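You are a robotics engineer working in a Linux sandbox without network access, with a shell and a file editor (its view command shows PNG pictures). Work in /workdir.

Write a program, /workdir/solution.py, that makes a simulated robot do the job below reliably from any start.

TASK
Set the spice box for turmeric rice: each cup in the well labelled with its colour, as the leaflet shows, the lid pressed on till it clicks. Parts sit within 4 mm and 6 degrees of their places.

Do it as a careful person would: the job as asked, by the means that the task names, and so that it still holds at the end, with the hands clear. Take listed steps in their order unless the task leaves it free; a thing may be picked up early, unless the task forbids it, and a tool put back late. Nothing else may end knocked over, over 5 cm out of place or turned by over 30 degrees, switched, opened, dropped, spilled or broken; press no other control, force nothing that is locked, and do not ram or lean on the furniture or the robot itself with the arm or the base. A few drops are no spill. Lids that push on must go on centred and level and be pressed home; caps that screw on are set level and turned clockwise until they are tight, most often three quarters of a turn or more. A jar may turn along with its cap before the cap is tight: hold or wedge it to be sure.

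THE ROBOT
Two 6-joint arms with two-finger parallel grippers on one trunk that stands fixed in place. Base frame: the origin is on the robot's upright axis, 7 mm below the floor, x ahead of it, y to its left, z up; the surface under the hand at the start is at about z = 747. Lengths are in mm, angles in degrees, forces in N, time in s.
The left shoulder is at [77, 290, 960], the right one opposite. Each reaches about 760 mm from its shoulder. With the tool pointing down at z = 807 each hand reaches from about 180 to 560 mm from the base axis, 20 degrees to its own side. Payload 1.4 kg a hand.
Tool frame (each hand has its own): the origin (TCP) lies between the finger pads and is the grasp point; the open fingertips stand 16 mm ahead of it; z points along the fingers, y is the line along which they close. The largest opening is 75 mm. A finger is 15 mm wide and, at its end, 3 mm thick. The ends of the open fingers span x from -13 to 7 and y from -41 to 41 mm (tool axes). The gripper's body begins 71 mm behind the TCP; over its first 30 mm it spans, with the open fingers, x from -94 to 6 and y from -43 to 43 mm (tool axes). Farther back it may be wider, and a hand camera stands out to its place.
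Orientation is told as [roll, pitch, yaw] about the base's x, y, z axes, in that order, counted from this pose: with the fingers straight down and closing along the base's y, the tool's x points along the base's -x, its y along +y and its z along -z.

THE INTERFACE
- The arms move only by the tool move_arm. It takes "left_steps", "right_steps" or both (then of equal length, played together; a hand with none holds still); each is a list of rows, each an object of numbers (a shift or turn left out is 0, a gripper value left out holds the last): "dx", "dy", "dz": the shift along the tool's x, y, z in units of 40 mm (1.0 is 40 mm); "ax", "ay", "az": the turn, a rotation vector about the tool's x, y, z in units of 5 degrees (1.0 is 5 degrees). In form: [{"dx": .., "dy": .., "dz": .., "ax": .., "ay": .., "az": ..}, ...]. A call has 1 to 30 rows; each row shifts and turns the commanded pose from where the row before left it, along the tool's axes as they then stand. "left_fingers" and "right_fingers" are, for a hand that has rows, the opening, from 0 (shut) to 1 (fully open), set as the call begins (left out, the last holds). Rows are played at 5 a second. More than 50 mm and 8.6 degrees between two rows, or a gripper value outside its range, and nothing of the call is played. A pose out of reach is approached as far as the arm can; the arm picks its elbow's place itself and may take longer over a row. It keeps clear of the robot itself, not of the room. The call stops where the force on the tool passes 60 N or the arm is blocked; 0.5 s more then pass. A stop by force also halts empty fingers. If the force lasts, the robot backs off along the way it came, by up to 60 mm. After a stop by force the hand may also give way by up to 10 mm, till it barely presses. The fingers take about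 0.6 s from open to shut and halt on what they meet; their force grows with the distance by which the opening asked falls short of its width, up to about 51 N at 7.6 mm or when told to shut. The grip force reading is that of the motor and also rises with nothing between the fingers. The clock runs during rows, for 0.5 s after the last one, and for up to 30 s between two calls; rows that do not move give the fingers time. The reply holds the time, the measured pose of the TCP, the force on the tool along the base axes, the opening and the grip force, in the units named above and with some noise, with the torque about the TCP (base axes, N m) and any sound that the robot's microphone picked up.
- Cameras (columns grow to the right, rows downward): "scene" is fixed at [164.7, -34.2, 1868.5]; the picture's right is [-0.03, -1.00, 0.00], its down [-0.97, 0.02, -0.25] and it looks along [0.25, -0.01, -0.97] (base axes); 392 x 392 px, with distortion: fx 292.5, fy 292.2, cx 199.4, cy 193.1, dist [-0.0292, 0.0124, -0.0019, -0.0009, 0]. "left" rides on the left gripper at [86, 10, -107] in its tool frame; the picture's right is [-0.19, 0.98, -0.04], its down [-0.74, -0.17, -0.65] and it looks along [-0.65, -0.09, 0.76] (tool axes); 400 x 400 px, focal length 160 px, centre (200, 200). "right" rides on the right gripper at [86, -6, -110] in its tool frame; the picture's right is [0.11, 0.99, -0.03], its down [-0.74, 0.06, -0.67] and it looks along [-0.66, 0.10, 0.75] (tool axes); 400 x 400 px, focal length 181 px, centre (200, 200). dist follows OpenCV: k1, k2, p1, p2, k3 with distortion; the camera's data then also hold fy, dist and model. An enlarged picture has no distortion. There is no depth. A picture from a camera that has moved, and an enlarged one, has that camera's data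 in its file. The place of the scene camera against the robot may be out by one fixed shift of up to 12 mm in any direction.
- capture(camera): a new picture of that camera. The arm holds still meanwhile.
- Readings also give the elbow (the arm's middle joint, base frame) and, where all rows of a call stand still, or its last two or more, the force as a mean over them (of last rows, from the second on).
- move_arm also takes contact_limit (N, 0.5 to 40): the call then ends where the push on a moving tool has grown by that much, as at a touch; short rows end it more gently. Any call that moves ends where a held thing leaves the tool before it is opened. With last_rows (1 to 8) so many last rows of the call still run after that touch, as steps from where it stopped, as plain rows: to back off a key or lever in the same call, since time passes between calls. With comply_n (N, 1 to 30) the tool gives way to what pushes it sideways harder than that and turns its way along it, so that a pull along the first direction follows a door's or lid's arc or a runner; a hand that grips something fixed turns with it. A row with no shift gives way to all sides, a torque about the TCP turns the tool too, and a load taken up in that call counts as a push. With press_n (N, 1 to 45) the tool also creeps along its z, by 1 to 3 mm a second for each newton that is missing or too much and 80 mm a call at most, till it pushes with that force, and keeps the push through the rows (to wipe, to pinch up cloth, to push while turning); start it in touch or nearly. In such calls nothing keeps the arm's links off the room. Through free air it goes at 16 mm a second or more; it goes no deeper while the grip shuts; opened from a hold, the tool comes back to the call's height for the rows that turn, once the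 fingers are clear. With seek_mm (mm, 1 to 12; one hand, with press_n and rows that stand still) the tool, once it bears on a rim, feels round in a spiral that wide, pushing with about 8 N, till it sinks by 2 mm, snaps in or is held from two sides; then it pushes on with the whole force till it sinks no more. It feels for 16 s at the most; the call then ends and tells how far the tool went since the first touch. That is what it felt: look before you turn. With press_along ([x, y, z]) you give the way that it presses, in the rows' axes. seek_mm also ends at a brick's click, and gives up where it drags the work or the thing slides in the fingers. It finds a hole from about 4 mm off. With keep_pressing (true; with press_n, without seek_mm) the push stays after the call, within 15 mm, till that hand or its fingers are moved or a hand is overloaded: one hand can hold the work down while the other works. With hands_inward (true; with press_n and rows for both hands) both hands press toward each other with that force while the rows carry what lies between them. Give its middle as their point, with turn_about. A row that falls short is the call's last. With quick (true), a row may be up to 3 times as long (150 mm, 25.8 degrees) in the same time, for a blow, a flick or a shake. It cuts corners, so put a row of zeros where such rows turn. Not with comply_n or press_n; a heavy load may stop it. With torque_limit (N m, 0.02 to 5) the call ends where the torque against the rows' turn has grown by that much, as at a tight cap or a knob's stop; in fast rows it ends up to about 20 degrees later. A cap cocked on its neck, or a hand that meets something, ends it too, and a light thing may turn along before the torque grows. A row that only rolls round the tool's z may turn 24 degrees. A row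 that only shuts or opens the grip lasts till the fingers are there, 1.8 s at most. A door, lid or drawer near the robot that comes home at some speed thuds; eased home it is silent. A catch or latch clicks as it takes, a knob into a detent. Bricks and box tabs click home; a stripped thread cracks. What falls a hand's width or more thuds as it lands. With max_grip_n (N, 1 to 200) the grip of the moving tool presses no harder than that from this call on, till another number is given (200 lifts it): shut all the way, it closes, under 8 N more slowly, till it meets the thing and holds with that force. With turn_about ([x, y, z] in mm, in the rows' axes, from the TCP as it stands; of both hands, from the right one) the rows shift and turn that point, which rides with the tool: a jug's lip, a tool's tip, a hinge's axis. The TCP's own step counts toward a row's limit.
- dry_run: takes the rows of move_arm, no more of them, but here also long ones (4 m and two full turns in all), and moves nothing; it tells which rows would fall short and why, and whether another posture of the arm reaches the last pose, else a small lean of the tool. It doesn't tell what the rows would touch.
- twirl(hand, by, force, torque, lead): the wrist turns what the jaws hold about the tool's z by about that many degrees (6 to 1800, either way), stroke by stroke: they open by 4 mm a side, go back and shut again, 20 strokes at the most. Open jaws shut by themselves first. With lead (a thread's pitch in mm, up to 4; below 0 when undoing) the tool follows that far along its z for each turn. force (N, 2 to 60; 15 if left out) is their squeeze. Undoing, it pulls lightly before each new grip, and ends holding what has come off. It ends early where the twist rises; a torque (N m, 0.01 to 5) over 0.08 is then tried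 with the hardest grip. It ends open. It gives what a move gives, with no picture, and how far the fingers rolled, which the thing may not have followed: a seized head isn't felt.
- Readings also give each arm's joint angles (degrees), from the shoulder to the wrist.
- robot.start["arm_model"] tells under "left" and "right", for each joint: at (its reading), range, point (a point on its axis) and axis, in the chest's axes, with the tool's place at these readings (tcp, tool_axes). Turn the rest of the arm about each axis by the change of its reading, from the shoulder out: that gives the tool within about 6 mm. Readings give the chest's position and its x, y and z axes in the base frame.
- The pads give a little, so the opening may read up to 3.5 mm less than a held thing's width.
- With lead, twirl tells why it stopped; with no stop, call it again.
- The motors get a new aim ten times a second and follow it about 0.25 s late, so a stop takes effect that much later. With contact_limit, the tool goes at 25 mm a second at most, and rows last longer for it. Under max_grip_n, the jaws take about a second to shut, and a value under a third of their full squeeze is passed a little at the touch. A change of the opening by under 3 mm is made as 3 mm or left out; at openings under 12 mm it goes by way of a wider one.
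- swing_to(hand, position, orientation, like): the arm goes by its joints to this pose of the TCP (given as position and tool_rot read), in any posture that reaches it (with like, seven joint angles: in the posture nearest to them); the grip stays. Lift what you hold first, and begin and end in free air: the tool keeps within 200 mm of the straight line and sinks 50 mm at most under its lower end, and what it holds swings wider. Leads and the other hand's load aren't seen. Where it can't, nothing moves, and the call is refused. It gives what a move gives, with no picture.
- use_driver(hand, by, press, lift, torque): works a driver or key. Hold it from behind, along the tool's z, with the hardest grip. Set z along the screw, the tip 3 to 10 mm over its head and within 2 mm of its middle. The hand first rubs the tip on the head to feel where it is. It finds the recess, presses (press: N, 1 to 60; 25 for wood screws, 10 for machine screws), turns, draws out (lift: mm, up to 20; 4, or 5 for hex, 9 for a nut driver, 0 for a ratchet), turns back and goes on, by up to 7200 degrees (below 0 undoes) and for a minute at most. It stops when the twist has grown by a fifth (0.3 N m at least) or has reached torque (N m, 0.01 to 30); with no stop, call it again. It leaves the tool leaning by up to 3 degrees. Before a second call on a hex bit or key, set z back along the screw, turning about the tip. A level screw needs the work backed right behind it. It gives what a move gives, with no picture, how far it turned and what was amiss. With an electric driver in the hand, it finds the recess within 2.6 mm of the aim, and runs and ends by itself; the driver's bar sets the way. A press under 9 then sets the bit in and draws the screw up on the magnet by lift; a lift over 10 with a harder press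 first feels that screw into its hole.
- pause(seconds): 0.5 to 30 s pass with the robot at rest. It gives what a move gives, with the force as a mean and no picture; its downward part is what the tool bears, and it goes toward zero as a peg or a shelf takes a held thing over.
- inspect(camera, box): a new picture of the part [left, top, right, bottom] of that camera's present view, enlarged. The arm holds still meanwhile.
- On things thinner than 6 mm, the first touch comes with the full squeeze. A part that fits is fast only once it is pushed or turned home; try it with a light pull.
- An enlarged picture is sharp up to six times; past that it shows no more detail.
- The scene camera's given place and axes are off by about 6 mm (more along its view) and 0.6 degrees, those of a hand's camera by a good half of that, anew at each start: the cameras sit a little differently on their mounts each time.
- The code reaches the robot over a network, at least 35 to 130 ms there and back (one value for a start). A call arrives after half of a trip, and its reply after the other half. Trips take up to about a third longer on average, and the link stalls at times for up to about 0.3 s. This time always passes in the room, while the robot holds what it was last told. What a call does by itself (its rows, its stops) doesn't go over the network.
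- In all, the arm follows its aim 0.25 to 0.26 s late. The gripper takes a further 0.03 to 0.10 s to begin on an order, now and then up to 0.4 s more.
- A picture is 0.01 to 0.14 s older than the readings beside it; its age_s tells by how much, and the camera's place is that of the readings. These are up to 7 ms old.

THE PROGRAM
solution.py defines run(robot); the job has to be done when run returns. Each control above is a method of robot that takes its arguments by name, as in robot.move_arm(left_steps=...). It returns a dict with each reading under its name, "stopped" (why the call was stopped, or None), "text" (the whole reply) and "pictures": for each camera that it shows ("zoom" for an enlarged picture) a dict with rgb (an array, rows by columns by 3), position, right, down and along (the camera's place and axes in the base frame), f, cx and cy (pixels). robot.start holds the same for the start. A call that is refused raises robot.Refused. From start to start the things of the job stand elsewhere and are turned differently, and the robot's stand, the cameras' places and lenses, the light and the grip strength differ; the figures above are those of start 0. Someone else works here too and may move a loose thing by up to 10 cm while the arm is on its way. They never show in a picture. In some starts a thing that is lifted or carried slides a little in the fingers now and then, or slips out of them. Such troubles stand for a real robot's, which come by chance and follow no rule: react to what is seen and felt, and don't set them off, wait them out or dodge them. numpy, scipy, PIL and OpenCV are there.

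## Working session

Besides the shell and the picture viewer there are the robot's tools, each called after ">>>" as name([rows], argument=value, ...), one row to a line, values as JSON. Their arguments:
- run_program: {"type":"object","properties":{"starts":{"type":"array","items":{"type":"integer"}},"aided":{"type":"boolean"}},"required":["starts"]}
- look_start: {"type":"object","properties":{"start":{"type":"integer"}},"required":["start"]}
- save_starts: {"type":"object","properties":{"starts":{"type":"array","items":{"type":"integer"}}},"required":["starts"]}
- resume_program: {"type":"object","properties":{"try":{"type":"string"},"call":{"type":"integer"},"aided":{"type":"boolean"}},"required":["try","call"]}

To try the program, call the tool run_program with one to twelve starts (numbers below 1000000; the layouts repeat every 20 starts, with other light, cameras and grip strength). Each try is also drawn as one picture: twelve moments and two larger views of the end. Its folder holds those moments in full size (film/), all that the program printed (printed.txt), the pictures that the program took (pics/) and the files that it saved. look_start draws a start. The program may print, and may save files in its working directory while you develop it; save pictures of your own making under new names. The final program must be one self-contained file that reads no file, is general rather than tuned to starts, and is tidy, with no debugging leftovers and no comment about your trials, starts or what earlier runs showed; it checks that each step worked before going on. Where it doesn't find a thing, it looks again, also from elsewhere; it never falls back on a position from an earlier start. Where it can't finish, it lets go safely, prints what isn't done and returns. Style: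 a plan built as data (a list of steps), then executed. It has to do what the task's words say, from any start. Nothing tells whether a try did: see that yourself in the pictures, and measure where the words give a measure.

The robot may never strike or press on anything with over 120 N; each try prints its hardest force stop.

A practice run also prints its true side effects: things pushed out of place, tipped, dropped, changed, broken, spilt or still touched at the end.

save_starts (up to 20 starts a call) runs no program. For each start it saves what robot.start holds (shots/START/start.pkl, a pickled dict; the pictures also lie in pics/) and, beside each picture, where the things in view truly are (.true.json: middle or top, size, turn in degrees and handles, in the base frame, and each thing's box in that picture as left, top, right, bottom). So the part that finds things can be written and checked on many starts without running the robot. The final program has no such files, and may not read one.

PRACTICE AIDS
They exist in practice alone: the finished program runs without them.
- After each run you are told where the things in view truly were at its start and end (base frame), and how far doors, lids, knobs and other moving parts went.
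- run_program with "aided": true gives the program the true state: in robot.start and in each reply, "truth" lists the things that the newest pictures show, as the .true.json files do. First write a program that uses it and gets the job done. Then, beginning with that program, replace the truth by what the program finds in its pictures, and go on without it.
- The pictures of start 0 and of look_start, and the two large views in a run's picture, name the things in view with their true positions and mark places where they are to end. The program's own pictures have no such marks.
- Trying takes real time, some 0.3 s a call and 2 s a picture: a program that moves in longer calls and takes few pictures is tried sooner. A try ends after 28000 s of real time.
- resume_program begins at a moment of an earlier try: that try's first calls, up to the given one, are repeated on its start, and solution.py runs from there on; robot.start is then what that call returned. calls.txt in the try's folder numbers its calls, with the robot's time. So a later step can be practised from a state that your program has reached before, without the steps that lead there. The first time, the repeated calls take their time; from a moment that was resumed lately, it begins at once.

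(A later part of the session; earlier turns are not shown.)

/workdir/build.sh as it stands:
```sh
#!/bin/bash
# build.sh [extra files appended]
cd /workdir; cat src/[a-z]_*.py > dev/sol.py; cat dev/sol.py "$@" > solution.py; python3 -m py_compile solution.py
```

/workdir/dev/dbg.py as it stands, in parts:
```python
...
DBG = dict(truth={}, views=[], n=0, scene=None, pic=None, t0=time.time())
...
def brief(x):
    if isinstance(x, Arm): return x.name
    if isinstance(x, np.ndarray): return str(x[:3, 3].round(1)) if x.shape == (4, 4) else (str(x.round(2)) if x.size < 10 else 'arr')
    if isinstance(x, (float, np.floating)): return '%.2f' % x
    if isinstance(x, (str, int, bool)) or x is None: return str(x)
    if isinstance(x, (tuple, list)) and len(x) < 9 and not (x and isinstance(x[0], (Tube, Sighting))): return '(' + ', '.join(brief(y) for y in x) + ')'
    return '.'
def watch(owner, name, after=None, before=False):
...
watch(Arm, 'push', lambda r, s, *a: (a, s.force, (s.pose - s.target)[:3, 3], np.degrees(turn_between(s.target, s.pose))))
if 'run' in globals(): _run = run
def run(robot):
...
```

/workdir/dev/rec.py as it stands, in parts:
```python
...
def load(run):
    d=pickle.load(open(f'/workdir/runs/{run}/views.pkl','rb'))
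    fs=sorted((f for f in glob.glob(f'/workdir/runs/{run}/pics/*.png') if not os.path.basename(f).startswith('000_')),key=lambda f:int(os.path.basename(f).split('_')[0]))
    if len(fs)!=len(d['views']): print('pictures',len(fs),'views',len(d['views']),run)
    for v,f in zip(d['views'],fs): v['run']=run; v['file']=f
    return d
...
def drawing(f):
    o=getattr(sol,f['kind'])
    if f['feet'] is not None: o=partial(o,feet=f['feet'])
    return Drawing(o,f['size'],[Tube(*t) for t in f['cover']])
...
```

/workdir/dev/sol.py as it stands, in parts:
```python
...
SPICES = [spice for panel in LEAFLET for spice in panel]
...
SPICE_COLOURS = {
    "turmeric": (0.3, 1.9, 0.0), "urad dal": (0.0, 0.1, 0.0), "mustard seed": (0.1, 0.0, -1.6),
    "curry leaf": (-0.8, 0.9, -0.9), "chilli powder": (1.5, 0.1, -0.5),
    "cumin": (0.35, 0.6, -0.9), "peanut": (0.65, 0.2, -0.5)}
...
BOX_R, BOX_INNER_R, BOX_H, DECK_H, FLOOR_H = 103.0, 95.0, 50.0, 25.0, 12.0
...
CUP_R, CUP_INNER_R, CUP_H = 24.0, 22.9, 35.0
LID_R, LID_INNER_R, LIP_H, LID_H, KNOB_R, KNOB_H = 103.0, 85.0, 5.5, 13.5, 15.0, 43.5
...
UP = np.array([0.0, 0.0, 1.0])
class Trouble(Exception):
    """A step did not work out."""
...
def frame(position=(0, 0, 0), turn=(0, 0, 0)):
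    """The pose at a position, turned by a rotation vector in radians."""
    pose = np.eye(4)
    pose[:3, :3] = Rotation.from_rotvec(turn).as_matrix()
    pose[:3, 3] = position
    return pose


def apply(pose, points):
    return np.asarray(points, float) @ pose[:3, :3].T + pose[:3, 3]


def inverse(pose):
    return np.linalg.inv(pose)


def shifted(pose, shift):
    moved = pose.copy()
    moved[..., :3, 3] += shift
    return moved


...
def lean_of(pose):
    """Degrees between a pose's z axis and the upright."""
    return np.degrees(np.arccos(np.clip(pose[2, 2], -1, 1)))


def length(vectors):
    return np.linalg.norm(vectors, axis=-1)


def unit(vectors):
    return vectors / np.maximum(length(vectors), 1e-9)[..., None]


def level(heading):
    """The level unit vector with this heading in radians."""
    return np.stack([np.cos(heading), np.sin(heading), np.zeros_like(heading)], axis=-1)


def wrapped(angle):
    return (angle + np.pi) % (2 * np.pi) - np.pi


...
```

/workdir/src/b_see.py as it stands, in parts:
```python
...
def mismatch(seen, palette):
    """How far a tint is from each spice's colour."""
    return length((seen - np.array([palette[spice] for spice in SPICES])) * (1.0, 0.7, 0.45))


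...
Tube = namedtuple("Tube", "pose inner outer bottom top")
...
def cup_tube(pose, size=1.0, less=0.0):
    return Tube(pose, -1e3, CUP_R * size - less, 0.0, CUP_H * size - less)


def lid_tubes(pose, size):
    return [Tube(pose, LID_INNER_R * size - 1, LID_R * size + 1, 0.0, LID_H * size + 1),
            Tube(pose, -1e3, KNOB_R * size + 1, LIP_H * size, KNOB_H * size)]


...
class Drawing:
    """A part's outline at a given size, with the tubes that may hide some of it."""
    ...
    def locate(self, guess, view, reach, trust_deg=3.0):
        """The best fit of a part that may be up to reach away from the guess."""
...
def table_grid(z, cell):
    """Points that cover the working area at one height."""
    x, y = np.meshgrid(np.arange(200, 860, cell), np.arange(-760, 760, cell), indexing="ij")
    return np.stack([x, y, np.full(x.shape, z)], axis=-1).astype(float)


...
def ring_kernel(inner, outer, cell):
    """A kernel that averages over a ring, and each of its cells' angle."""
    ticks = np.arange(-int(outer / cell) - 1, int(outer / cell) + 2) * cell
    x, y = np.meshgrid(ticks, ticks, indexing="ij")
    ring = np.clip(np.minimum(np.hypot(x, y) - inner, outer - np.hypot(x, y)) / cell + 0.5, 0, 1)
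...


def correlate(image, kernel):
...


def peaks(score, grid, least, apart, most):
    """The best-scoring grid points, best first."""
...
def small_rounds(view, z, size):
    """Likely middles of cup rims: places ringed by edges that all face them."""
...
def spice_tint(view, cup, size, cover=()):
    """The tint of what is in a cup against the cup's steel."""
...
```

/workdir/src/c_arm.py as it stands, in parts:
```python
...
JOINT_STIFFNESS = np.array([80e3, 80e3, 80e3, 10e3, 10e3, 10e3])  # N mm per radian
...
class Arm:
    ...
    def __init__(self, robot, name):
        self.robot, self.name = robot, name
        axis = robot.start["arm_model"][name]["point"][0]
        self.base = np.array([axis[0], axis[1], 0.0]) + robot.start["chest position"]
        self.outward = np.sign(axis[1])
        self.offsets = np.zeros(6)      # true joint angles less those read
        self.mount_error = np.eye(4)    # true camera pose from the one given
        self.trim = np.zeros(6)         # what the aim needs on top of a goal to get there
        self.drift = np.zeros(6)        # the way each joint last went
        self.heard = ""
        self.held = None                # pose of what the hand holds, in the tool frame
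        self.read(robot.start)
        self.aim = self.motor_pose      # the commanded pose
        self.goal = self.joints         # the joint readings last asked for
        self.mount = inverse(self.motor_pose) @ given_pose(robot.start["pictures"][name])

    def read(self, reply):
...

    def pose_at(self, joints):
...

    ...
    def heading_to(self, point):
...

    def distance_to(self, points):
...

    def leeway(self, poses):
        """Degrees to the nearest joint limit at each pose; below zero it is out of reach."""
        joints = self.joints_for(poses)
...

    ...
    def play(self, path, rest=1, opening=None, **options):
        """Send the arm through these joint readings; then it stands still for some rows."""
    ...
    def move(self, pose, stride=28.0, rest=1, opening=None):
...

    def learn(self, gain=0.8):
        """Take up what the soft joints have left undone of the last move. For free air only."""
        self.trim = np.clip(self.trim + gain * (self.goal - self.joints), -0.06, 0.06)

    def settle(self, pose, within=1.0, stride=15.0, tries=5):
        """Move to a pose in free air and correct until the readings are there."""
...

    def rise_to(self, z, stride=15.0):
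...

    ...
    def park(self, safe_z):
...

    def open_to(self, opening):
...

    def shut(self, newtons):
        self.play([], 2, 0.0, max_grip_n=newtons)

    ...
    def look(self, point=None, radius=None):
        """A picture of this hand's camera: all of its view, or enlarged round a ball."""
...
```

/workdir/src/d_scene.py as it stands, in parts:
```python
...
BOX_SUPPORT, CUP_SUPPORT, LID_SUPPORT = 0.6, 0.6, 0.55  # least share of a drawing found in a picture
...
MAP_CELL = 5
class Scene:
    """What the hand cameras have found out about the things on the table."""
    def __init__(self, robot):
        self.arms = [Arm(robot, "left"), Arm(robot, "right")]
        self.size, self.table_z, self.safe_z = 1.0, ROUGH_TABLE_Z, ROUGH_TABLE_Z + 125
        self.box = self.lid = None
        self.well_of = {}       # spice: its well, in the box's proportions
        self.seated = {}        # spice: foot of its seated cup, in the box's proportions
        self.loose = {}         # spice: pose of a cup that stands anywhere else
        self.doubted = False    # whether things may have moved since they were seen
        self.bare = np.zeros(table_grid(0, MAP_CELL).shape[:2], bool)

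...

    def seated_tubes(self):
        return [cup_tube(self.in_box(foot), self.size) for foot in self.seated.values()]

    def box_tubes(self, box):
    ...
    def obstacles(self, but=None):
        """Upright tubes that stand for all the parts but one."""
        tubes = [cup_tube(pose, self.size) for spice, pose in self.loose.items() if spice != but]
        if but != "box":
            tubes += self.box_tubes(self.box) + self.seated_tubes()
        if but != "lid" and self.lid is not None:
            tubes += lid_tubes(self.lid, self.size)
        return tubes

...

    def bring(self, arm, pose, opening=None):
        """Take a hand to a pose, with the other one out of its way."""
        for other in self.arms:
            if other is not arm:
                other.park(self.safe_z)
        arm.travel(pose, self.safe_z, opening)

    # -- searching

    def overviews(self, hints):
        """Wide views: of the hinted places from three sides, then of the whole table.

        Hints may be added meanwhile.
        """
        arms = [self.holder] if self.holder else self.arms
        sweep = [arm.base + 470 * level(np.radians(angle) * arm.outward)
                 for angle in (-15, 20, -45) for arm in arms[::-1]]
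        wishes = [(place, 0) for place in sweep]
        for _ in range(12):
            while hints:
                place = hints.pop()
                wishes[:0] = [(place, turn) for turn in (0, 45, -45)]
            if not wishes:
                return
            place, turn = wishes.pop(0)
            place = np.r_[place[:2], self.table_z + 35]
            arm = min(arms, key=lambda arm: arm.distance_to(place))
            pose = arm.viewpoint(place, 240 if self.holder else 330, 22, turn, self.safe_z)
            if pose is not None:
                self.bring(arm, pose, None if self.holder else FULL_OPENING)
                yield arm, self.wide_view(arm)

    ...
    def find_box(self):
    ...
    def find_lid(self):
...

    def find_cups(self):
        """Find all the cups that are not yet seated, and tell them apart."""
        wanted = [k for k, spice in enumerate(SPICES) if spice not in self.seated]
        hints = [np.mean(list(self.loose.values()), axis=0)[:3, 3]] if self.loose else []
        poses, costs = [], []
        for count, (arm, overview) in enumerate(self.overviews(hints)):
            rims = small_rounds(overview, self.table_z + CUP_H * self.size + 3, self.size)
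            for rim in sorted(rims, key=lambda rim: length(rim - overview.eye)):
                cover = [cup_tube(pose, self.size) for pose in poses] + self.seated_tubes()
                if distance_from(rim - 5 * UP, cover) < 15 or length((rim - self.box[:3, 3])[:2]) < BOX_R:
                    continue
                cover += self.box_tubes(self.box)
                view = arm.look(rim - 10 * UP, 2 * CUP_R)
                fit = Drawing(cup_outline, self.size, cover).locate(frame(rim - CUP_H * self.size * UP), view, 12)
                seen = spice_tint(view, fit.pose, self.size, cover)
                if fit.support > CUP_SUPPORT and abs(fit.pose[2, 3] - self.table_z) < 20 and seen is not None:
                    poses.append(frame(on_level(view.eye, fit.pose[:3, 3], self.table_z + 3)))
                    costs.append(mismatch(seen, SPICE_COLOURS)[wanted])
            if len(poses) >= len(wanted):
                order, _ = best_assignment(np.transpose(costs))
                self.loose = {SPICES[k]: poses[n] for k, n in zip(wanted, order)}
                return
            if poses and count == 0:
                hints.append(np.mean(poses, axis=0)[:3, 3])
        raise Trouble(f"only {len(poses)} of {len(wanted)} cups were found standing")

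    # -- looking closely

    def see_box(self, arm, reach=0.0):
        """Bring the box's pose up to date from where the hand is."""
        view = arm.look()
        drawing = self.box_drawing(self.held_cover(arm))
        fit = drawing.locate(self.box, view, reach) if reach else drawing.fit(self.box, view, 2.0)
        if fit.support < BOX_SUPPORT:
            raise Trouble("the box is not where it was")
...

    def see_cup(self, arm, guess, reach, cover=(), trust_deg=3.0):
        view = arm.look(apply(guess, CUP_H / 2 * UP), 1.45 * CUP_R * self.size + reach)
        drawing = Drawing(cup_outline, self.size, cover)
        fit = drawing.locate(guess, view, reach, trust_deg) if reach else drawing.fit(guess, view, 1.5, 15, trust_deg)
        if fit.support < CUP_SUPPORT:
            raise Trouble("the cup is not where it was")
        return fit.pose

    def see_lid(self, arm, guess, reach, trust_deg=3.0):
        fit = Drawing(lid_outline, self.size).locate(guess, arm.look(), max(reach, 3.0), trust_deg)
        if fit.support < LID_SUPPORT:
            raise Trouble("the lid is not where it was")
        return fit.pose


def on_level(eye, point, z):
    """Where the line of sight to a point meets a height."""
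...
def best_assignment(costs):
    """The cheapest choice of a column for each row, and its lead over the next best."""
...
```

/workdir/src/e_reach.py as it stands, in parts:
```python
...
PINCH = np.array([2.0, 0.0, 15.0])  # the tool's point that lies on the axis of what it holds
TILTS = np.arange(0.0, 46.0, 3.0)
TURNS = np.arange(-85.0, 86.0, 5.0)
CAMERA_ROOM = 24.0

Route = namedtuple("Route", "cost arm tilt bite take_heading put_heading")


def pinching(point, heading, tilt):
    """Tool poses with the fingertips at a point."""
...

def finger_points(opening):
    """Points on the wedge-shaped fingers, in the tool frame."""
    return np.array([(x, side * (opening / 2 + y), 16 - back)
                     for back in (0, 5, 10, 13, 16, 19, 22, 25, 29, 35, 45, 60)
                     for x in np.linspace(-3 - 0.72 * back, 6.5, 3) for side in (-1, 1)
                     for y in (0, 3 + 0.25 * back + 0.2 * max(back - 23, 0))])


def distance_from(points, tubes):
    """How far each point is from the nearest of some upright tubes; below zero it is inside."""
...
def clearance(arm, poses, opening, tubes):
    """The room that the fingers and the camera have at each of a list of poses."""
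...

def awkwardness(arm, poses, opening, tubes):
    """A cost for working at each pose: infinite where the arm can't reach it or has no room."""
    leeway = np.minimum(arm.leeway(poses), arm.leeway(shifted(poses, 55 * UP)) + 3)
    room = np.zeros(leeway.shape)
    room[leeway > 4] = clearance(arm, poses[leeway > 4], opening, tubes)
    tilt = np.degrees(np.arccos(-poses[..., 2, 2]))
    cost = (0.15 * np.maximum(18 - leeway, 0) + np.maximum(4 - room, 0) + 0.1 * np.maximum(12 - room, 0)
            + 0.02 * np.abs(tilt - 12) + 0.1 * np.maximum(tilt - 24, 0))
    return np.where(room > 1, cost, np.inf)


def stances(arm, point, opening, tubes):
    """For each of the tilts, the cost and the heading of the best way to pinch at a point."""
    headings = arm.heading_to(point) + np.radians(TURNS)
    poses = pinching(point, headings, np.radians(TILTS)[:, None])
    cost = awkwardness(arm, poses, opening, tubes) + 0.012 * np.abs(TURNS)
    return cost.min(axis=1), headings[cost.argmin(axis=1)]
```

```bash
cd /workdir && python3 - <<'EOF'
p='src/e_reach.py'; s=open(p).read()
s=s.replace('''TILTS = np.arange(0.0, 46.0, 3.0)
TURNS = np.arange(-85.0, 86.0, 5.0)
CAMERA_ROOM = 24.0

Route = namedtuple("Route", "cost arm tilt bite take_heading put_heading")
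''','''TILTS = np.radians(np.arange(0, 46, 3))
TURNS = np.radians(np.arange(-85, 86, 5))
CAMERA_ROOM = 24.0
CUP_BITES = {17.0: 0.0, 13.0: 0.8}  # how far the fingertips go below a rim, and the cost of that
KNOB_BITES = {23.0: 0.0}
WIDE_GAP, NARROW_GAP = 6.0, 2.5     # between an open finger and a cup, outside the box and in it
REGRIP_COST = 1.5
WORST_WELL_COST = 5.0

Grip = namedtuple("Grip", "arm bite tilt")
Stance = namedtuple("Stance", "cost heading")
''')
s=s.replace('''def finger_points(opening):''','''def carrying(arm, seat, heading, above=0.0):
    """The tool's pose, at a heading, that has the held part upright over a seat."""
    tool = inverse(arm.held)
    jaws = (seat @ tool)[:3, 1]
    return seat @ frame(above * UP, wrapped(heading - np.arctan2(-jaws[0], jaws[1])) * UP) @ tool


def finger_points(opening):''')
s=s[:s.index('def stances')]+'''def grips_at(scene, top, bites, opening, tubes):
    """The best stance for each grip by which a part can be held with its top at a point."""
    found = {}
    for arm in scene.arms:
        headings = arm.heading_to(top) + TURNS
        for bite, extra in bites.items():
            poses = pinching(top - bite * UP, headings, TILTS[:, None])
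            costs = awkwardness(arm, poses, opening, tubes) + 0.7 * np.abs(TURNS) + extra
            found.update({Grip(arm, bite, tilt): Stance(row.min(), headings[row.argmin()])
                          for tilt, row in zip(TILTS, costs) if row.min() < np.inf})
    return found


def stance_to_put(arm, seat, opening, tubes):
    """The best stance in which a hand can stand what it holds on a seat."""
    headings = arm.heading_to(seat[:3, 3]) + TURNS
    poses = np.array([carrying(arm, seat, heading) for heading in headings])
    costs = awkwardness(arm, poses, opening, tubes, margin=-0.5) + 0.7 * np.abs(TURNS)
    return Stance(costs.min(), headings[costs.argmin()])


def shared_grip(here, there):
    """The cost of the best grip that serves at two places, and that grip."""
    costs = {grip: here[grip].cost + there[grip].cost for grip in here if grip in there}
    grip = min(costs, key=costs.get, default=None)
    return costs.get(grip, np.inf), grip


def cup_opening(scene, cup):
    return 2 * (CUP_R * scene.size + (NARROW_GAP if scene.over_box(cup[:3, 3]) else WIDE_GAP))


def cup_grips(scene, spice, cup):
    top = apply(cup, CUP_H * scene.size * UP)
    return grips_at(scene, top, CUP_BITES, cup_opening(scene, cup), scene.obstacles(but=spice))


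def stations(scene, spice):
    """Where a cup may be put next, its well or a free spot, with the cost of going on from there."""
    well = scene.in_box(scene.well_of[spice])
    at_well = cup_grips(scene, spice, well)
    found = [(well, at_well, 0.0)]
    for spot in scene.free_spots():
        at_spot = cup_grips(scene, spice, spot)
        found.append((spot, at_spot, REGRIP_COST + shared_grip(at_spot, at_well)[0]))
    return found


def worst_well(scene, shift):
    """The cost of the hardest of the empty wells, if the box were shifted."""
    box, worst = shifted(scene.box, shift), 0.0
    cups = {spice: scene.in_box(well, box) for spice, well in scene.well_of.items()}
    for count, spice in enumerate(SPICES):
        if spice not in scene.seated:
            tubes = scene.box_tubes(box) + [cup_tube(cups[other], scene.size) for other in SPICES[:count]]
            grips = grips_at(scene, apply(cups[spice], CUP_H * scene.size * UP), CUP_BITES,
                             2 * (CUP_R * scene.size + NARROW_GAP), tubes)
            worst = max(worst, min((stance.cost for stance in grips.values()), default=np.inf))
    return worst


def hook_for(scene, heading):
    """The cost, arm and pose for hooking two fingers behind the box's wall, to pull against a heading."""
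    turns, insets, tilts = np.meshgrid(np.radians(np.arange(-15, 16, 5)), np.arange(44, 76, 4), TILTS)
    tips = apply(scene.box, (DECK_H * scene.size + 6) * UP) - scene.size * insets[..., None] * level(heading + turns)
    poses = pinching(tips, heading + turns, tilts)
    costs = np.array([awkwardness(arm, poses, HOOK_OPENING, scene.obstacles()) + 3 * np.abs(turns)
                      - 0.02 * insets for arm in scene.arms])
    best = np.unravel_index(costs.argmin(), costs.shape)
    return costs[best], scene.arms[best[0]], poses[best[1:]]


def plan_pull(scene):
    """The shortest free pull of the box that brings its wells within reach: arm, hook and shift."""
    middle = scene.box[:3, 3]
    headings = np.linspace(*(arm.heading_to(middle) for arm in scene.arms), 5)
    hooks = [(heading, *hook_for(scene, heading)) for heading in headings]
    options = []
    for distance in range(30, 211, 15):
        for heading, cost, arm, hook in hooks:
            shift = -distance * level(heading)
            if cost < np.inf and scene.box_can_slide(shift):
                options.append((worst_well(scene, shift), arm, hook, shift))
        options.sort(key=lambda option: option[0])
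        if options and options[0][0] < 0.7 * WORST_WELL_COST:
            break
    return options[0] if options else (np.inf, None, None, None)


'''
s=s.replace('''def awkwardness(arm, poses, opening, tubes):''','''def awkwardness(arm, poses, opening, tubes, margin=1.5):''')
s=s.replace('''    room = np.zeros(leeway.shape)
    room[leeway > 4] = clearance(arm, poses[leeway > 4], opening, tubes)''','''    reached = leeway > 3 + 2 * margin
    room = np.full(leeway.shape, -100.0)
    room[reached] = clearance(arm, poses[reached], opening, tubes)''').replace('np.where(room > 1, cost','np.where(room > margin, cost')
s=s.replace('REGRIP_COST = 1.5\n','HOOK_OPENING = 62.0\nREGRIP_COST = 1.5\n')
open(p,'w').write(s)

p='src/d_scene.py'; s=open(p).read()
s=s.replace('''        self.doubted = False    # whether things may have moved since they were seen
''','''        self.clicked = False    # whether the lid has been heard to click
''')
s=s.replace('''    def seated_tubes(self):''','''    def over_box(self, point):
        return length((point - self.box[:3, 3])[:2]) < BOX_R * self.size

    def seated_tubes(self):''')
s=s.replace('''        tubes = [cup_tube(pose, self.size) for spice, pose in self.loose.items() if spice != but]
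''','''        tubes = [Tube(frame(self.table_z * UP), -1e4, 1e4, 0.0, 3.0)]
        tubes += [cup_tube(pose, self.size) for spice, pose in self.loose.items() if spice != but]
''').replace('Upright tubes that stand for all the parts but one.','Upright tubes that stand for the table and all the parts but one.')
s=s.replace('''    # -- searching
''','''    def bare_round(self, radius):
        """For each cell of the map, the share of a disc round it that is bare table."""
        return correlate(self.bare, ring_kernel(-MAP_CELL, radius, MAP_CELL)[0])

    def free_spots(self):
        """Poses on bare table, handy for both arms, where a cup can stand for a new grip."""
        grid = table_grid(self.table_z, MAP_CELL)
        room = distance_from(grid + 10 * UP, self.obstacles()[1:])
        farthest = np.maximum(*(arm.distance_to(grid) for arm in self.arms))
        score = np.minimum(room, 80) - 0.3 * np.abs(farthest - 440)
        usable = (self.bare_round(2 * CUP_R) > 0.99) & (room > 2 * CUP_R) & (grid[..., 0] > 280)
        return [frame(spot) for spot in peaks(np.where(usable, score, -1e3), grid, -1e2, 45, 8)]

    def box_can_slide(self, shift):
        """Whether the box would meet nothing but bare table on a way."""
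        grid = table_grid(self.table_z, MAP_CELL)
        offsets = (grid - self.box[:3, 3])[..., :2]
        along = np.clip(offsets @ shift[:2] / (shift @ shift), 0, 1)
        swept = length(offsets - along[..., None] * shift[:2]) < BOX_R * self.size + 8
        swept &= length(offsets) > BOX_R * self.size + 25
        return (swept & ~self.bare).sum() < 12 and distance_from(grid[swept], self.obstacles("box")[1:]).min() > 0

    # -- searching
''')
s=s.replace('240 if self.holder else 330, 22,','240 if self.holder else 370, 21,').replace("arm.base + 470 * level(np.radians(angle)","arm.base + 480 * level(np.radians(angle)")
s=s.replace("for angle in (-15, 20, -45)","for angle in (-10, 20, -45)")
a=s.index('    def find_cups'); b=s.index('    # -- looking closely')
s=s[:a]+'''    def map_table(self):
        """Look for bare table between the arms."""
        next(self.overviews([(self.arms[0].base + self.arms[1].base) / 2 + (300, 0, 0)]), None)

    def cup_under(self, arm, rim, cover):
        """The pose and the tint of the cup that seems to have its rim at a point, if there is one."""
        view = arm.look(rim - 10 * UP, 2.1 * CUP_R)
        in_box = self.over_box(rim)
        foot_z = self.table_z + (FLOOR_H + 6 if in_box else 3)
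        guess = frame(on_level(view.eye, rim, foot_z + CUP_H * self.size) - CUP_H * self.size * UP)
        fit = Drawing(cup_outline, self.size, cover).locate(guess, view, 15, 15 if in_box else 3)
        seen = spice_tint(view, fit.pose, self.size, cover)
        if fit.support < CUP_SUPPORT or abs(fit.pose[2, 3] - foot_z) > 22 or seen is None:
            return None
        return fit.pose if in_box else frame(on_level(view.eye, fit.pose[:3, 3], foot_z)), seen

    def find_cups(self):
        """Find all the cups that are not yet seated, and tell them apart."""
        wanted = [k for k, spice in enumerate(SPICES) if spice not in self.seated]
        hints = [np.mean(list(self.loose.values()), axis=0)[:3, 3]] if self.loose else []
        poses, costs = [], []
        for count, (arm, overview) in enumerate(self.overviews(hints)):
            rims = small_rounds(overview, self.table_z + CUP_H * self.size + 3, self.size)
            for rim in sorted(rims, key=lambda rim: length(rim - overview.eye)):
                cover = [cup_tube(pose, self.size) for pose in poses] + self.seated_tubes()
                if distance_from(rim - 10 * UP, cover) > 12:
                    found = self.cup_under(arm, rim, cover + self.box_tubes(self.box))
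                    if found:
                        poses.append(found[0])
                        costs.append(mismatch(found[1], SPICE_COLOURS)[wanted])
            if len(poses) >= len(wanted):
                order, _ = best_assignment(np.transpose(costs))
                self.loose = {SPICES[k]: poses[n] for k, n in zip(wanted, order)}
                return
            if poses and count == 0:
                hints.append(np.mean(poses, axis=0)[:3, 3])
        raise Trouble(f"only {len(poses)} of {len(wanted)} cups were found standing")

'''+s[b:]
s=s.replace('''        drawing = Drawing(cup_outline, self.size, cover)
        fit = drawing.locate(guess, view, reach, trust_deg) if reach else drawing.fit(guess, view, 1.5, 15, trust_deg)
''','''        fit = Drawing(cup_outline, self.size, cover).locate(guess, view, reach, 6.0)
''').replace('def see_cup(self, arm, guess, reach, cover=(), trust_deg=3.0):','def see_cup(self, arm, guess, reach, cover):')
s=s.replace('def see_lid(self, arm, guess, reach, trust_deg=3.0):','def see_lid(self, arm, guess, reach):').replace('max(reach, 3.0), trust_deg)','reach)')
open(p,'w').write(s)

p='src/c_arm.py'; s=open(p).read()
s=s.replace('''        self.drift = np.zeros(6) ''','''        self.empty_trim = self.trim     # the trim before the hand took up a load
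        self.drift = np.zeros(6) ''',1)
s=s.replace('''    def learn(self, gain=0.8):
        """Take up what the soft joints have left undone of the last move. For free air only."""
        self.trim = np.clip(self.trim + gain * (self.goal - self.joints), -0.06, 0.06)
''','''    def learn(self, most=0.1):
        """Take up what the soft joints have left undone of the last move."""
        self.trim = np.clip(self.trim + 0.8 * (self.goal - self.joints), -most, most)

    def relax(self):
        """Ask for no more than to stay where the hand is, without its load."""
        self.goal, self.trim, self.drift = self.joints, self.empty_trim, np.zeros(6)
        self.play([self.goal])

    def push(self, point, force):
        """Lean with a force at a point, by aiming each joint as far beyond as its spring needs."""
        local = apply(inverse(self.pose), point)
        levers = np.array([apply(self.pose_at(self.joints + nudge), local) - point for nudge in 1e-4 * np.eye(6)])
        self.goal, self.drift = self.joints, np.zeros(6)
        self.trim = self.empty_trim + 1e4 * levers @ force / JOINT_STIFFNESS
        self.play([self.goal], rest=2)
''')
s=s.replace('''        self.play([], 2, 0.0, max_grip_n=newtons)''','''        self.empty_trim = self.trim
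        self.play([], 2, 0.0, max_grip_n=newtons)''')
open(p,'w').write(s)
EOF
cat > src/f_skills.py <<'EOF'
# ---------------------------------------------------------------- handling
# "see" stands for a function that finds a part near a guessed pose: see(arm, guess, reach).

CUP_SQUEEZE, KNOB_SQUEEZE = 25, 200
KNOB_OPENING = 55.0
LID_PUSHES = (6, 12, 18, 24, 30, 36, 42, 48)
LID_SEAT = (BOX_H - LIP_H) * UP


def take(scene, grip, heading, pose, see, height, width, opening, squeeze):
    """Pinch the top of a part of some height and width, lift it, and see how it hangs."""
    arm = grip.arm

    def above(mm):
        return pinching(apply(pose, (height - grip.bite) * UP) + mm * UP, heading, grip.tilt)

    scene.bring(arm, above(55), opening)
    pose = see(arm, pose, 16)
    for mm in (grip.bite + 8, 0):
        for _ in range(3):
            arm.settle(above(mm), 1.2, stride=8.0, tries=2)
            pose = see(arm, pose, 5)
            if length((arm.pose - above(mm))[:3, 3]) < 2.2:
                break
    arm.shut(squeeze)
    if abs(arm.opening - width) > 4:
        arm.open_to(opening)
        raise Trouble("the fingers did not close on the part")
    arm.held = inverse(arm.pose) @ pose
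    see_held(arm, see)
    arm.settle(shifted(arm.target, 45 * UP), 2.5, stride=10.0, tries=3)
    see_held(arm, see)


def see_held(arm, see):
    pose = see(arm, arm.pose @ arm.held, 7)
    arm.held = inverse(arm.pose) @ pose


def offset_from_seat(scene, arm, foot, see):
    """Where the held part's foot is seen from its seat in the box."""
    see_held(arm, see)
    scene.see_box(arm)
    return (arm.pose @ arm.held - scene.in_box(foot))[:3, 3]


def hover_over_seat(scene, arm, foot, heading, see, heights):
    """Bring the held part over its seat in the box, at falling heights."""
    scene.bring(arm, carrying(arm, scene.in_box(foot), heading, heights[0]))
    for reach, above in zip((16, 5, 5), heights):
        see_held(arm, see)
        scene.see_box(arm, reach)
        arm.settle(carrying(arm, scene.in_box(foot), heading, above), 1.5, stride=8.0, tries=3)


def is_borne(arm):
    return (arm.pose - arm.target)[2, 3] > 5.5


def steer_in(scene, arm, foot, see, depth):
    """Steer the held part by eye into the mouth of a seat that is so deep."""
    for count in range(30):
        offset = offset_from_seat(scene, arm, foot, see)
        miss, over = length(offset[:2]), offset[2] - depth
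        if over < -3 or (is_borne(arm) and miss < 0.4):
            return
        if length((arm.pose - arm.target)[:2, 3]) > 9 or (over < 1 and miss > 3):
            arm.move(shifted(arm.pose, 5 * UP))
            continue
        if is_borne(arm):
            down = 0.0
        elif miss < 0.6 + 0.04 * count or over < 1:
            down = 3.5
        else:
            down = max(over - 2.5, 0.0)
        arm.move(shifted(arm.target, -np.r_[0.8 * offset[:2], down]))
    raise Trouble("the part did not go into its seat")


def lower_till_borne(arm, expected):
    arm.move(shifted(arm.pose, -(expected + 3) * UP), stride=4.0)
    for _ in range(8):
        if is_borne(arm):
            return
        arm.move(shifted(arm.target, -3 * UP))
    raise Trouble("nothing bore the part")


def let_go(arm, gap):
    arm.relax()
    arm.open_to(arm.opening + 2 * gap)
    arm.held = None
    arm.move(shifted(arm.target, 26 * UP), stride=4.0, rest=0)
    arm.move(shifted(arm.target, 45 * UP), stride=15.0)


# -- cups

def cup_seer(scene, spice):
    def see(arm, guess, reach):
        cover = scene.obstacles(but=spice)[1:]
        if scene.over_box(guess[:3, 3]):
            cover.append(Tube(scene.box, -1e3, BOX_R * scene.size, 0.0, DECK_H * scene.size - 0.5))
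        return scene.see_cup(arm, guess, reach, cover)
    return see


def take_cup(scene, spice):
    """Lift a cup by the grip that gets it to its well most easily."""
    cup = scene.loose[spice]
    here = cup_grips(scene, spice, cup)
    options = [(*shared_grip(here, there), onward) for _, there, onward in stations(scene, spice)]
    cost, grip, onward = min(options, key=lambda option: option[0] + option[2])
    if cost + onward == np.inf:
        raise Trouble("there is no way to bring the cup to its well")
    take(scene, grip, here[grip].heading, cup, cup_seer(scene, spice), CUP_H * scene.size,
         2 * CUP_R * scene.size, cup_opening(scene, cup), CUP_SQUEEZE)


def set_down(scene, spice, spot, heading):
    arm = scene.holder
    scene.bring(arm, carrying(arm, spot, heading, 25))
    see_held(arm, cup_seer(scene, spice))
    arm.settle(carrying(arm, spot, heading, 12), 2.5, stride=8.0, tries=2)
    lower_till_borne(arm, 12)
    scene.loose[spice] = frame((arm.pose @ arm.held)[:3, 3])
    let_go(arm, WIDE_GAP)


def seat_cup(scene, spice, heading):
    arm, well, see = scene.holder, scene.well_of[spice], cup_seer(scene, spice)
    rim, depth = (BOX_H - FLOOR_H) * scene.size, (DECK_H - FLOOR_H) * scene.size
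    hover_over_seat(scene, arm, well, heading, see, (rim + 18, rim + 6, depth + 6))
    steer_in(scene, arm, well, see, depth)
    lower_till_borne(arm, (arm.pose @ arm.held - scene.in_box(well))[2, 3])
    if offset_from_seat(scene, arm, well, see)[2] > 0.4 * depth:
        raise Trouble("the cup did not go down into its well")
    let_go(arm, NARROW_GAP + 0.5)
    scene.loose[spice] = scene.in_box(well)
    check_seated(scene, arm, spice)


def check_seated(scene, arm, spice):
    """Look at a cup that seems to be in its well, and book it as seated if it is."""
    well = scene.seated[spice] = scene.well_of[spice]
    try:
        scene.see_box(arm, 12)
    finally:
        del scene.seated[spice]
    cup = scene.loose[spice] = cup_seer(scene, spice)(arm, scene.in_box(well), 4)
    foot = apply(inverse(scene.box) @ cup, CUP_H * scene.size * UP) / scene.size - CUP_H * UP
    if length(foot - well) > 3.5 or lean_of(inverse(scene.box) @ cup) > 5:
        raise Trouble("the cup does not sit right in its well")
    scene.seated[spice] = foot
    del scene.loose[spice]
    return foot - well


def draw_box_nearer(scene):
    """Slide the box toward the arms if a well is out of their reach."""
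    worst = worst_well(scene, np.zeros(3))
    if worst < WORST_WELL_COST:
        return
    cost, arm, hook, shift = plan_pull(scene)
    if cost >= worst:
        return
    seen_at = scene.box[:3, 3]
    scene.bring(arm, shifted(hook, 60 * UP), HOOK_OPENING)
    for reach, above in ((16, 28), (5, 0)):
        scene.see_box(arm, reach)
        arm.settle(shifted(hook, scene.box[:3, 3] - seen_at + above * UP), 1.5, stride=8.0, tries=3)
    slide_box(scene, arm, shift)


def slide_box(scene, arm, shift):
    hook, way, start = arm.target, unit(shift), scene.box[:3, 3]
    arm.empty_trim = arm.trim
    try:
        for _ in range(int(length(shift) / 3) + 20):
            if (scene.box[:3, 3] - start) @ way > length(shift) - 3:
                break
            arm.move(shifted(hook, ((arm.pose - hook)[:3, 3] @ way + 6) * way), rest=0)
            arm.learn(most=0.35)
            scene.see_box(arm, 14)
    finally:
        arm.relax()
    arm.move(shifted(arm.target, -3 * way))
    arm.rise_to(scene.safe_z, stride=8.0)


def place_cup(scene, spice):
    """Bring a cup into its well, by way of a free spot where one grip can't do it."""
    for _ in range(4):
        if scene.holder is None:
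            draw_box_nearer(scene)
            take_cup(scene, spice)
        arm, tubes = scene.holder, scene.obstacles(but=spice)
        options = [(stance_to_put(arm, seat, cup_opening(scene, seat), tubes), min(onward, 100), seat)
                   for seat, _, onward in stations(scene, spice)]
        stance, _, seat = min(options, key=lambda option: option[0].cost + option[1])
        if stance.cost == np.inf:
            raise Trouble("there is nowhere to put the cup")
        if scene.over_box(seat[:3, 3]):
            return seat_cup(scene, spice, stance.heading)
        set_down(scene, spice, seat, stance.heading)
    raise Trouble("no grip on the cup reaches its well")


# -- the lid

def take_lid(scene):
    height, tubes = KNOB_H * scene.size, scene.obstacles(but="lid")
    here, there = (grips_at(scene, apply(pose, height * UP), KNOB_BITES, KNOB_OPENING,
                            tubes + lid_tubes(pose, scene.size)[:1])
                   for pose in (scene.lid, scene.in_box(LID_SEAT)))
    _, grip = shared_grip(here, there)
    if grip is None:
        raise Trouble("there is no way to bring the lid to the box")
    take(scene, grip, here[grip].heading, scene.lid, scene.see_lid, height,
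         2 * KNOB_R * scene.size, KNOB_OPENING, KNOB_SQUEEZE)


def press_home(scene, arm):
    """Press the lid straight down by its knob, harder and harder, till it clicks."""
    arm.heard = ""
    for newtons in LID_PUSHES:
        arm.push(apply(arm.pose @ arm.held, (KNOB_H - 8) * scene.size * UP), -newtons * UP)
        offset_from_seat(scene, arm, LID_SEAT, scene.see_lid)
        if "snap" in arm.heard or "click" in arm.heard:
            scene.clicked = True
            break
    arm.relax()


def fit_lid(scene):
    if scene.holder is None:
        take_lid(scene)
    arm, lip, seat = scene.holder, LIP_H * scene.size, scene.in_box(LID_SEAT)
    stance = stance_to_put(arm, seat, KNOB_OPENING, scene.obstacles(but="lid") + lid_tubes(seat, scene.size)[:1])
    hover_over_seat(scene, arm, LID_SEAT, stance.heading, scene.see_lid, (lip + 25, lip + 14, lip + 6))
    steer_in(scene, arm, LID_SEAT, scene.see_lid, lip)
    press_home(scene, arm)
    if not scene.clicked:
        raise Trouble("the lid did not click")
    scene.lid = scene.in_box(LID_SEAT)
    scene.safe_z += KNOB_H
    let_go(arm, 2 * WIDE_GAP)


def withdraw(scene):
    for arm in scene.arms:
        arm.park(scene.safe_z)


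EOF
cat > src/g_plan.py <<'EOF'
# ---------------------------------------------------------------- the plan

Step = namedtuple("Step", "what action")
PLAN = [
    Step("find the box and gauge the arms on it", Scene.gauge_arms),
    Step("read the wells' labels", Scene.read_labels),
    Step("find the lid", Scene.find_lid),
    Step("find free room on the table", Scene.map_table),
    Step("find the cups", Scene.find_cups),
    *(Step(f"put the {spice} cup in its well", partial(place_cup, spice=spice)) for spice in SPICES),
    Step("press the lid on till it clicks", fit_lid),
    Step("take the hands away", withdraw),
]
ATTEMPTS = 5


def recover(scene):
    """Lift the hands clear and look again for whatever had been found."""
    for arm in scene.arms:
        if arm.opening < 10:
            arm.held, arm.trim = None, arm.empty_trim
        arm.rise_to(scene.safe_z, stride=8.0)
    if scene.box is not None:
        scene.bare[:] = False
        scene.find_box()
    if scene.loose:
        scene.map_table()
    if scene.holder is None:
        if scene.loose:
            scene.find_cups()
        elif scene.lid is not None:
            scene.find_lid()


def carry_out(scene, step):
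    """Try a step, with a new look round after each failure. Tells whether it got done."""
    for attempt in range(ATTEMPTS):
        try:
            if attempt:
                recover(scene)
            step.action(scene)
            return True
        except Trouble as trouble:
            print(f"{step.what}: {trouble}")
    return False


def run(robot):
    scene = Scene(robot)
    for count, step in enumerate(PLAN):
        if not carry_out(scene, step):
            print("Not done: " + "; ".join(step.what for step in PLAN[count:]))
            return
    print("The spice box is set and its lid has clicked.")
EOF
python3 - <<'EOF'
p='/workdir/dev/dbg.py'; s=open(p).read()
s=s.replace("if 'run' in globals(): _run = run","""watch(None, 'see_held', lambda r, arm, *a: 'top in tool %s lean %.1f' % (apply(arm.held, 35 * DBG['scene'].size * UP), lean_of(arm.pose @ arm.held)))
watch(None, 'plan_pull', lambda r, *a: brief(r))
if 'PLAN' in globals():
    def _re(a):
        if isinstance(a, partial): return partial(_re(a.func), **a.keywords)
        return getattr(Scene, a.__name__, None) or globals()[a.__name__]
    PLAN = [Step(s.what, _re(s.action)) for s in PLAN]
if 'run' in globals(): _run = run""")
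open(p,'w').write(s)
EOF
./build.sh dev/dbg.py
```

```text
(no output)
```

>>> run_program(starts=[5], aided=true)

```text
start 5: the program ran to its end; ended at 249 s after 249 calls; force stops 0; side effects: none; picture: runs/012_start5/film.png
truly, at the start (base frame, mm): spice box middle [466.0, 34.0, 758.0], turned -38.0 degrees; turmeric cup middle [513.0, -267.0, 754.0], turned 57.0 degrees; mustard seed cup middle [512.0, -349.0, 754.0], turned 67.0 degrees; urad dal cup middle [421.0, -277.0, 754.0], turned -39.0 degrees; chilli powder cup middle [412.0, -196.0, 754.0], turned -21.0 degrees; curry leaf cup middle [570.0, -381.0, 754.0], turned 126.0 degrees; peanut cup middle [565.0, -189.0, 754.0], turned 33.0 degrees; cumin cup middle [396.0, -341.0, 754.0], turned 115.0 degrees; spice box lid middle [561.0, 341.0, 755.0], turned 62.0 degrees; napkin middle [424.0, -537.0, 756.0], its own corners [[428.0, -518.0, 734.0], [395.0, -633.0, 742.0], [428.0, -655.0, 734.0], [520.0, -436.0, 734.0]], 30% lying open; spice cup tray middle [498.0, -273.0, 739.0], turned -94.0 degrees
truly, at the end (base frame, mm): spice box middle [466.0, 34.0, 758.0], turned -38.0 degrees; turmeric cup middle [467.0, 34.0, 762.0], turned 92.0 degrees; mustard seed cup middle [512.0, -349.0, 754.0], turned 67.0 degrees; urad dal cup middle [421.0, -277.0, 754.0], turned -39.0 degrees; chilli powder cup middle [412.0, -196.0, 754.0], turned -21.0 degrees; curry leaf cup middle [570.0, -381.0, 754.0], turned 126.0 degrees; peanut cup middle [565.0, -189.0, 754.0], turned 33.0 degrees; cumin cup middle [396.0, -341.0, 754.0], turned 115.0 degrees; spice box lid middle [561.0, 341.0, 755.0], turned 62.0 degrees; spice cup tray middle [498.0, -273.0, 739.0], turned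 -94.0 degrees; napkin middle [424.0, -537.0, 756.0], its own corners [[428.0, -518.0, 734.0], [395.0, -633.0, 742.0], [428.0, -655.0, 734.0], [520.0, -436.0, 734.0]], 30% lying open
put the urad dal cup in its well: the cup is not where it was
put the urad dal cup in its well: the cup is not where it was
put the urad dal cup in its well: the cup is not where it was
put the urad dal cup in its well: the cup is not where it was
put the urad dal cup in its well: the cup is not where it was
Not done: put the urad dal cup in its well; put the mustard seed cup in its well; put the curry leaf cup in its well; put the chilli powder cup in its well; put the cumin cup in its well; put the peanut cup in its well; press the lid on till it clicks; take the hands away
```

```bash
cd /workdir; wc runs/012_start5/log.txt; sed -n '/find_cups turm/,$p' runs/012_start5/log.txt | head -120 | cut -c1-170
```

```text
  291  3595 22839 runs/012_start5/log.txt
[50]    find_cups turm [ 8. 15.  0.] urad [ 9. 11.  0.] must [11. 14.  0.] curr [12. 17.  0.] chil [ 6. 10.  0.] cumi [11. 10.  0.] pean [ 4. 16.  0.]
[50] >> place_cup .
[50] >> take . (right, 17.00, 0.31) 0.10 [ 521.3 -252.5  737.3] . 34.63 47.50 59.50 25
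[53]    see_cup cup sup 0.83/166 at [ 523.2 -254.3  736.2] lean 0.7
[55]    settle right err [-0.62 -0.67 -0.34] rot [-0.07  0.22  0.05]
[56]    see_cup cup sup 0.81/165 at [ 522.3 -254.4  736.9] lean 0.3
[57]    settle right err [ 0.04 -0.68 -1.13] rot [-0.04 -0.08  0.05]
[58]    see_cup cup sup 0.79/157 at [ 522.7 -254.3  736.8] lean 0.3
[59]    shut (47.1, 'size', np.float64(47.5))
[60]    see_cup cup sup 0.75/121 at [ 526.4 -254.1  734.7] lean 1.3
[60]    see_held top in tool [-7.96  0.27 -0.87] lean 1.3
[61]    settle right err [-0.43 -0.52 -2.7 ] rot [0.01 0.33 0.19]
[62]       TRUTH turmeric cup [514.0, -268.0, 800.0] tilt 0 yaw 57.0
[62]    see_cup cup sup 0.77/118 at [ 523.8 -254.8  782. ] lean 0.2
[62]    see_held top in tool [-6.03  0.15 -3.38] lean 0.2
[62]    take done None
[62] >> seat_cup . turmeric 0.71
[66]       TRUTH turmeric cup [465.0, 32.0, 814.0] tilt 1 yaw 91.0
[66]    see_cup cup sup 0.78/120 at [463.7  47.5 796. ] lean 0.7
[66]    see_held top in tool [-7.4   0.13 -1.6 ] lean 0.7
[67]    see_box box sup 0.90/640 at [463.5  47.4 734.5] lean 0.1
[69]    settle right err [-0.4   0.32 -2.1 ] rot [-0.06  0.3  -0.  ]
[70]       TRUTH turmeric cup [463.0, 32.0, 818.0] tilt 1 yaw 92.0
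[70]    see_cup cup sup 0.77/119 at [463.   47.8 799.5] lean 0.1
[70]    see_held top in tool [-7.55  0.13 -1.4 ] lean 0.1
[71]    see_box box sup 0.92/642 at [464.   47.3 734.5] lean 0.2
[74]    settle right err [ 0.18 -1.23 -2.84] rot [-0.08  0.04  0.04]
[75]       TRUTH turmeric cup [464.0, 31.0, 805.0] tilt 1 yaw 92.0
[75]    see_cup cup sup 0.80/119 at [463.8  45.8 787. ] lean 0.1
[75]    see_held top in tool [-7.52  0.13 -1.54] lean 0.1
[76]    see_box box sup 0.90/650 at [464.5  46.3 734.5] lean 0.2
[78]    settle right err [-1.2   0.03 -0.81] rot [ 0.06  0.15 -0.  ]
[78] >> steer_in . right [ 0.  0. 12.] . 12.86
[79]       TRUTH turmeric cup [463.0, 32.0, 783.0] tilt 1 yaw 92.0
[79]    see_cup cup sup 0.79/119 at [463.4  46.  764.2] lean 0.3
[79]    see_held top in tool [-7.64  0.14 -1.36] lean 0.3
[80]    see_box box sup 0.88/581 at [464.5  46.  734.2] lean 0.1
[80]    offset_from_seat [-1.16 -0.01 18.21]  lag [1.1 0.5 0.8]
[82]       TRUTH turmeric cup [465.0, 33.0, 782.0] tilt 1 yaw 92.0
[82]    see_cup cup sup 0.77/119 at [465.7  47.5 763.5] lean 0.5
[82]    see_held top in tool [-7.63  0.14 -1.37] lean 0.5
[83]    see_box box sup 0.89/590 at [465.2  45.8 734.2] lean 0.2
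[83]    offset_from_seat [ 0.58  1.74 17.37]  lag [-0.3 -0.9 -1.1]
[85]       TRUTH turmeric cup [463.0, 32.0, 780.0] tilt 1 yaw 92.0
[85]    see_cup cup sup 0.79/119 at [464.6  46.3 762. ] lean 0.4
[85]    see_held top in tool [-7.67  0.14 -1.32] lean 0.4
[86]    see_box box sup 0.87/570 at [465.3  45.8 734.4] lean 0.2
[86]    offset_from_seat [-0.75  0.57 15.25]  lag [ 0.4 -1.2 -1.3]
[88]       TRUTH turmeric cup [462.0, 32.0, 778.0] tilt 1 yaw 92.0
[88]    see_cup cup sup 0.86/119 at [463.   44.7 759.8] lean 0.2
[88]    see_held top in tool [-7.04  0.12 -2.11] lean 0.2
[89]    see_box box sup 0.88/556 at [465.1  45.6 734.4] lean 0.1
[89]    offset_from_seat [-2.17 -0.86 13.54]  lag [ 1.9 -0.9  1.1]
[91]       TRUTH turmeric cup [466.0, 34.0, 779.0] tilt 0 yaw 92.0
[91]    see_cup cup sup 0.78/119 at [467.1  47.5 760.7] lean 0.7
[91]    see_held top in tool [-7.45  0.14 -1.58] lean 0.7
[92]    see_box box sup 0.88/585 at [465.3  45.6 734.5] lean 0.2
[92]    offset_from_seat [ 1.78  1.95 14.36]  lag [ 0.1 -2.2 -3.7]
[94]       TRUTH turmeric cup [463.0, 31.0, 775.0] tilt 1 yaw 92.0
[94]    see_cup cup sup 0.95/93 at [462.3  43.  758.6] lean 0.9
[94]    see_held top in tool [-5.76  0.12 -3.75] lean 0.9
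[95]    see_box box sup 0.84/561 at [465.2  45.5 734.7] lean 0.2
[95]    offset_from_seat [-2.84 -2.42 12.04]  lag [ 1.2 -1.5 -0.1]
[97]       TRUTH turmeric cup [463.0, 32.0, 781.0] tilt 1 yaw 92.0
[97]    see_cup cup sup 0.79/121 at [462.9  47.8 762.9] lean 0.5
[97]    see_held top in tool [-7.63  0.17 -1.38] lean 0.5
[98]    see_box box sup 0.87/579 at [463.9  47.  734.4] lean 0.2
[98]    offset_from_seat [-0.98  0.78 16.51]  lag [ 1.5 -2.4 -0.9]
[100]       TRUTH turmeric cup [465.0, 34.0, 780.0] tilt 0 yaw 92.0
[100]    see_cup cup sup 0.81/119 at [465.6  48.2 761.9] lean 0.8
[100]    see_held top in tool [-7.69  0.15 -1.32] lean 0.8
[101]    see_box box sup 0.86/588 at [465.1  45.9 734.6] lean 0.2
[101]    offset_from_seat [ 0.77  2.34 15.88]  lag [-0.3 -3.2 -1.5]
[103]       TRUTH turmeric cup [461.0, 30.0, 776.0] tilt 1 yaw 92.0
[103]    see_cup cup sup 0.91/116 at [460.5  42.5 759. ] lean 0.9
[103]    see_held top in tool [-6.25  0.14 -3.12] lean 0.9
[104]    see_box box sup 0.86/560 at [465.2  45.6 734.5] lean 0.1
[104]    offset_from_seat [-4.78 -2.86 12.8 ]  lag [ 2.5 -1.7  2.3]
[106]       TRUTH turmeric cup [461.0, 31.0, 783.0] tilt 1 yaw 92.0
[106]    see_cup cup sup 0.79/121 at [460.3  46.8 764.8] lean 0.6
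[106]    see_held top in tool [-7.68  0.18 -1.3 ] lean 0.6
[107]    see_box box sup 0.89/569 at [463.8  47.4 734.5] lean 0.1
[107]    offset_from_seat [-3.5  -0.61 18.48]  lag [ 1.8 -2.2 -2. ]
[109]       TRUTH turmeric cup [463.0, 33.0, 781.0] tilt 1 yaw 92.0
[109]    see_cup cup sup 0.77/119 at [463.9  47.2 762.5] lean 0.6
[109]    see_held top in tool [-7.64  0.14 -1.38] lean 0.6
[110]    see_box box sup 0.86/582 at [465.1  45.6 734.2] lean 0.1
[110]    offset_from_seat [-1.11  1.73 16.53]  lag [ 0.9 -2.2 -2.8]
[112]       TRUTH turmeric cup [464.0, 32.0, 778.0] tilt 1 yaw 92.0
[112]    see_cup cup sup 0.91/115 at [462.7  43.7 760.9] lean 1.0
[112]    see_held top in tool [-5.65  0.05 -3.9 ] lean 1.0
[113]    see_box box sup 0.87/556 at [465.4  45.5 734. ] lean 0.2
[113]    offset_from_seat [-2.62 -1.8  15.01]  lag [ 0.7 -2.5 -0.5]
[115]       TRUTH turmeric cup [466.0, 33.0, 778.0] tilt 1 yaw 92.0
[115]    see_cup cup sup 0.78/119 at [466.7  47.4 759.2] lean 0.6
[115]    see_held top in tool [-7.55  0.16 -1.47] lean 0.6
[116]    see_box box sup 0.88/582 at [465.4  45.8 734.1] lean 0.1
[116]    offset_from_seat [ 1.22  1.62 13.26]  lag [ 1.  -2.4 -0.6]
[118]       TRUTH turmeric cup [465.0, 32.0, 773.0] tilt 1 yaw 92.0
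[118]    see_cup cup sup 1.00/89 at [463.3  43.9 756.9] lean 1.3
[118]    see_held top in tool [-5.7   0.12 -3.85] lean 1.3
[119]    see_box box sup 0.84/563 at [465.3  45.5 734.4] lean 0.2
[119]    offset_from_seat [-1.94 -1.56 10.58]  lag [ 1.1 -2.4  0. ]
[121]    see_cup cup sup 1.00/90 at [464.4  45.1 756.7] lean 1.0
[121]    see_held top in tool [-5.62  0.13 -3.93] lean 1.0
[122]    see_box box sup 0.85/564 at [465.2  45.7 734.3] lean 0.2
[122]    offset_from_seat [-0.79 -0.61 10.52]  lag [ 1.6 -2.3 -3.2]
[124]       TRUTH turmeric cup [467.0, 34.0, 767.0] tilt 1 yaw 92.0
[124]    see_cup cup sup 1.00/87 at [466.   46.3 750.4] lean 1.2
[124]    see_held top in tool [-5.8   0.12 -3.69] lean 1.2
[125]    see_box box sup 0.88/584 at [465.4  45.7 734.4] lean 0.2
[125]    offset_from_seat [0.6  0.65 4.1 ]  lag [ 0.8 -2.9 -0.6]
[125]    steer_in done None
[127]    see_cup cup sup 1.00/87 at [464.4  48.4 749. ] lean 1.2
[127]    see_held top in tool [-5.76  0.11 -3.74] lean 1.2
[128]    see_box box sup 0.88/584 at [463.7  47.6 733.9] lean 0.2
[128]    offset_from_seat [0.67 0.83 3.27]  lag [ 1.5 -2.1 -5.7]
[128] >> let_go right 3.00
[132]    let_go done None
[132] >> check_seated . right turmeric
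```

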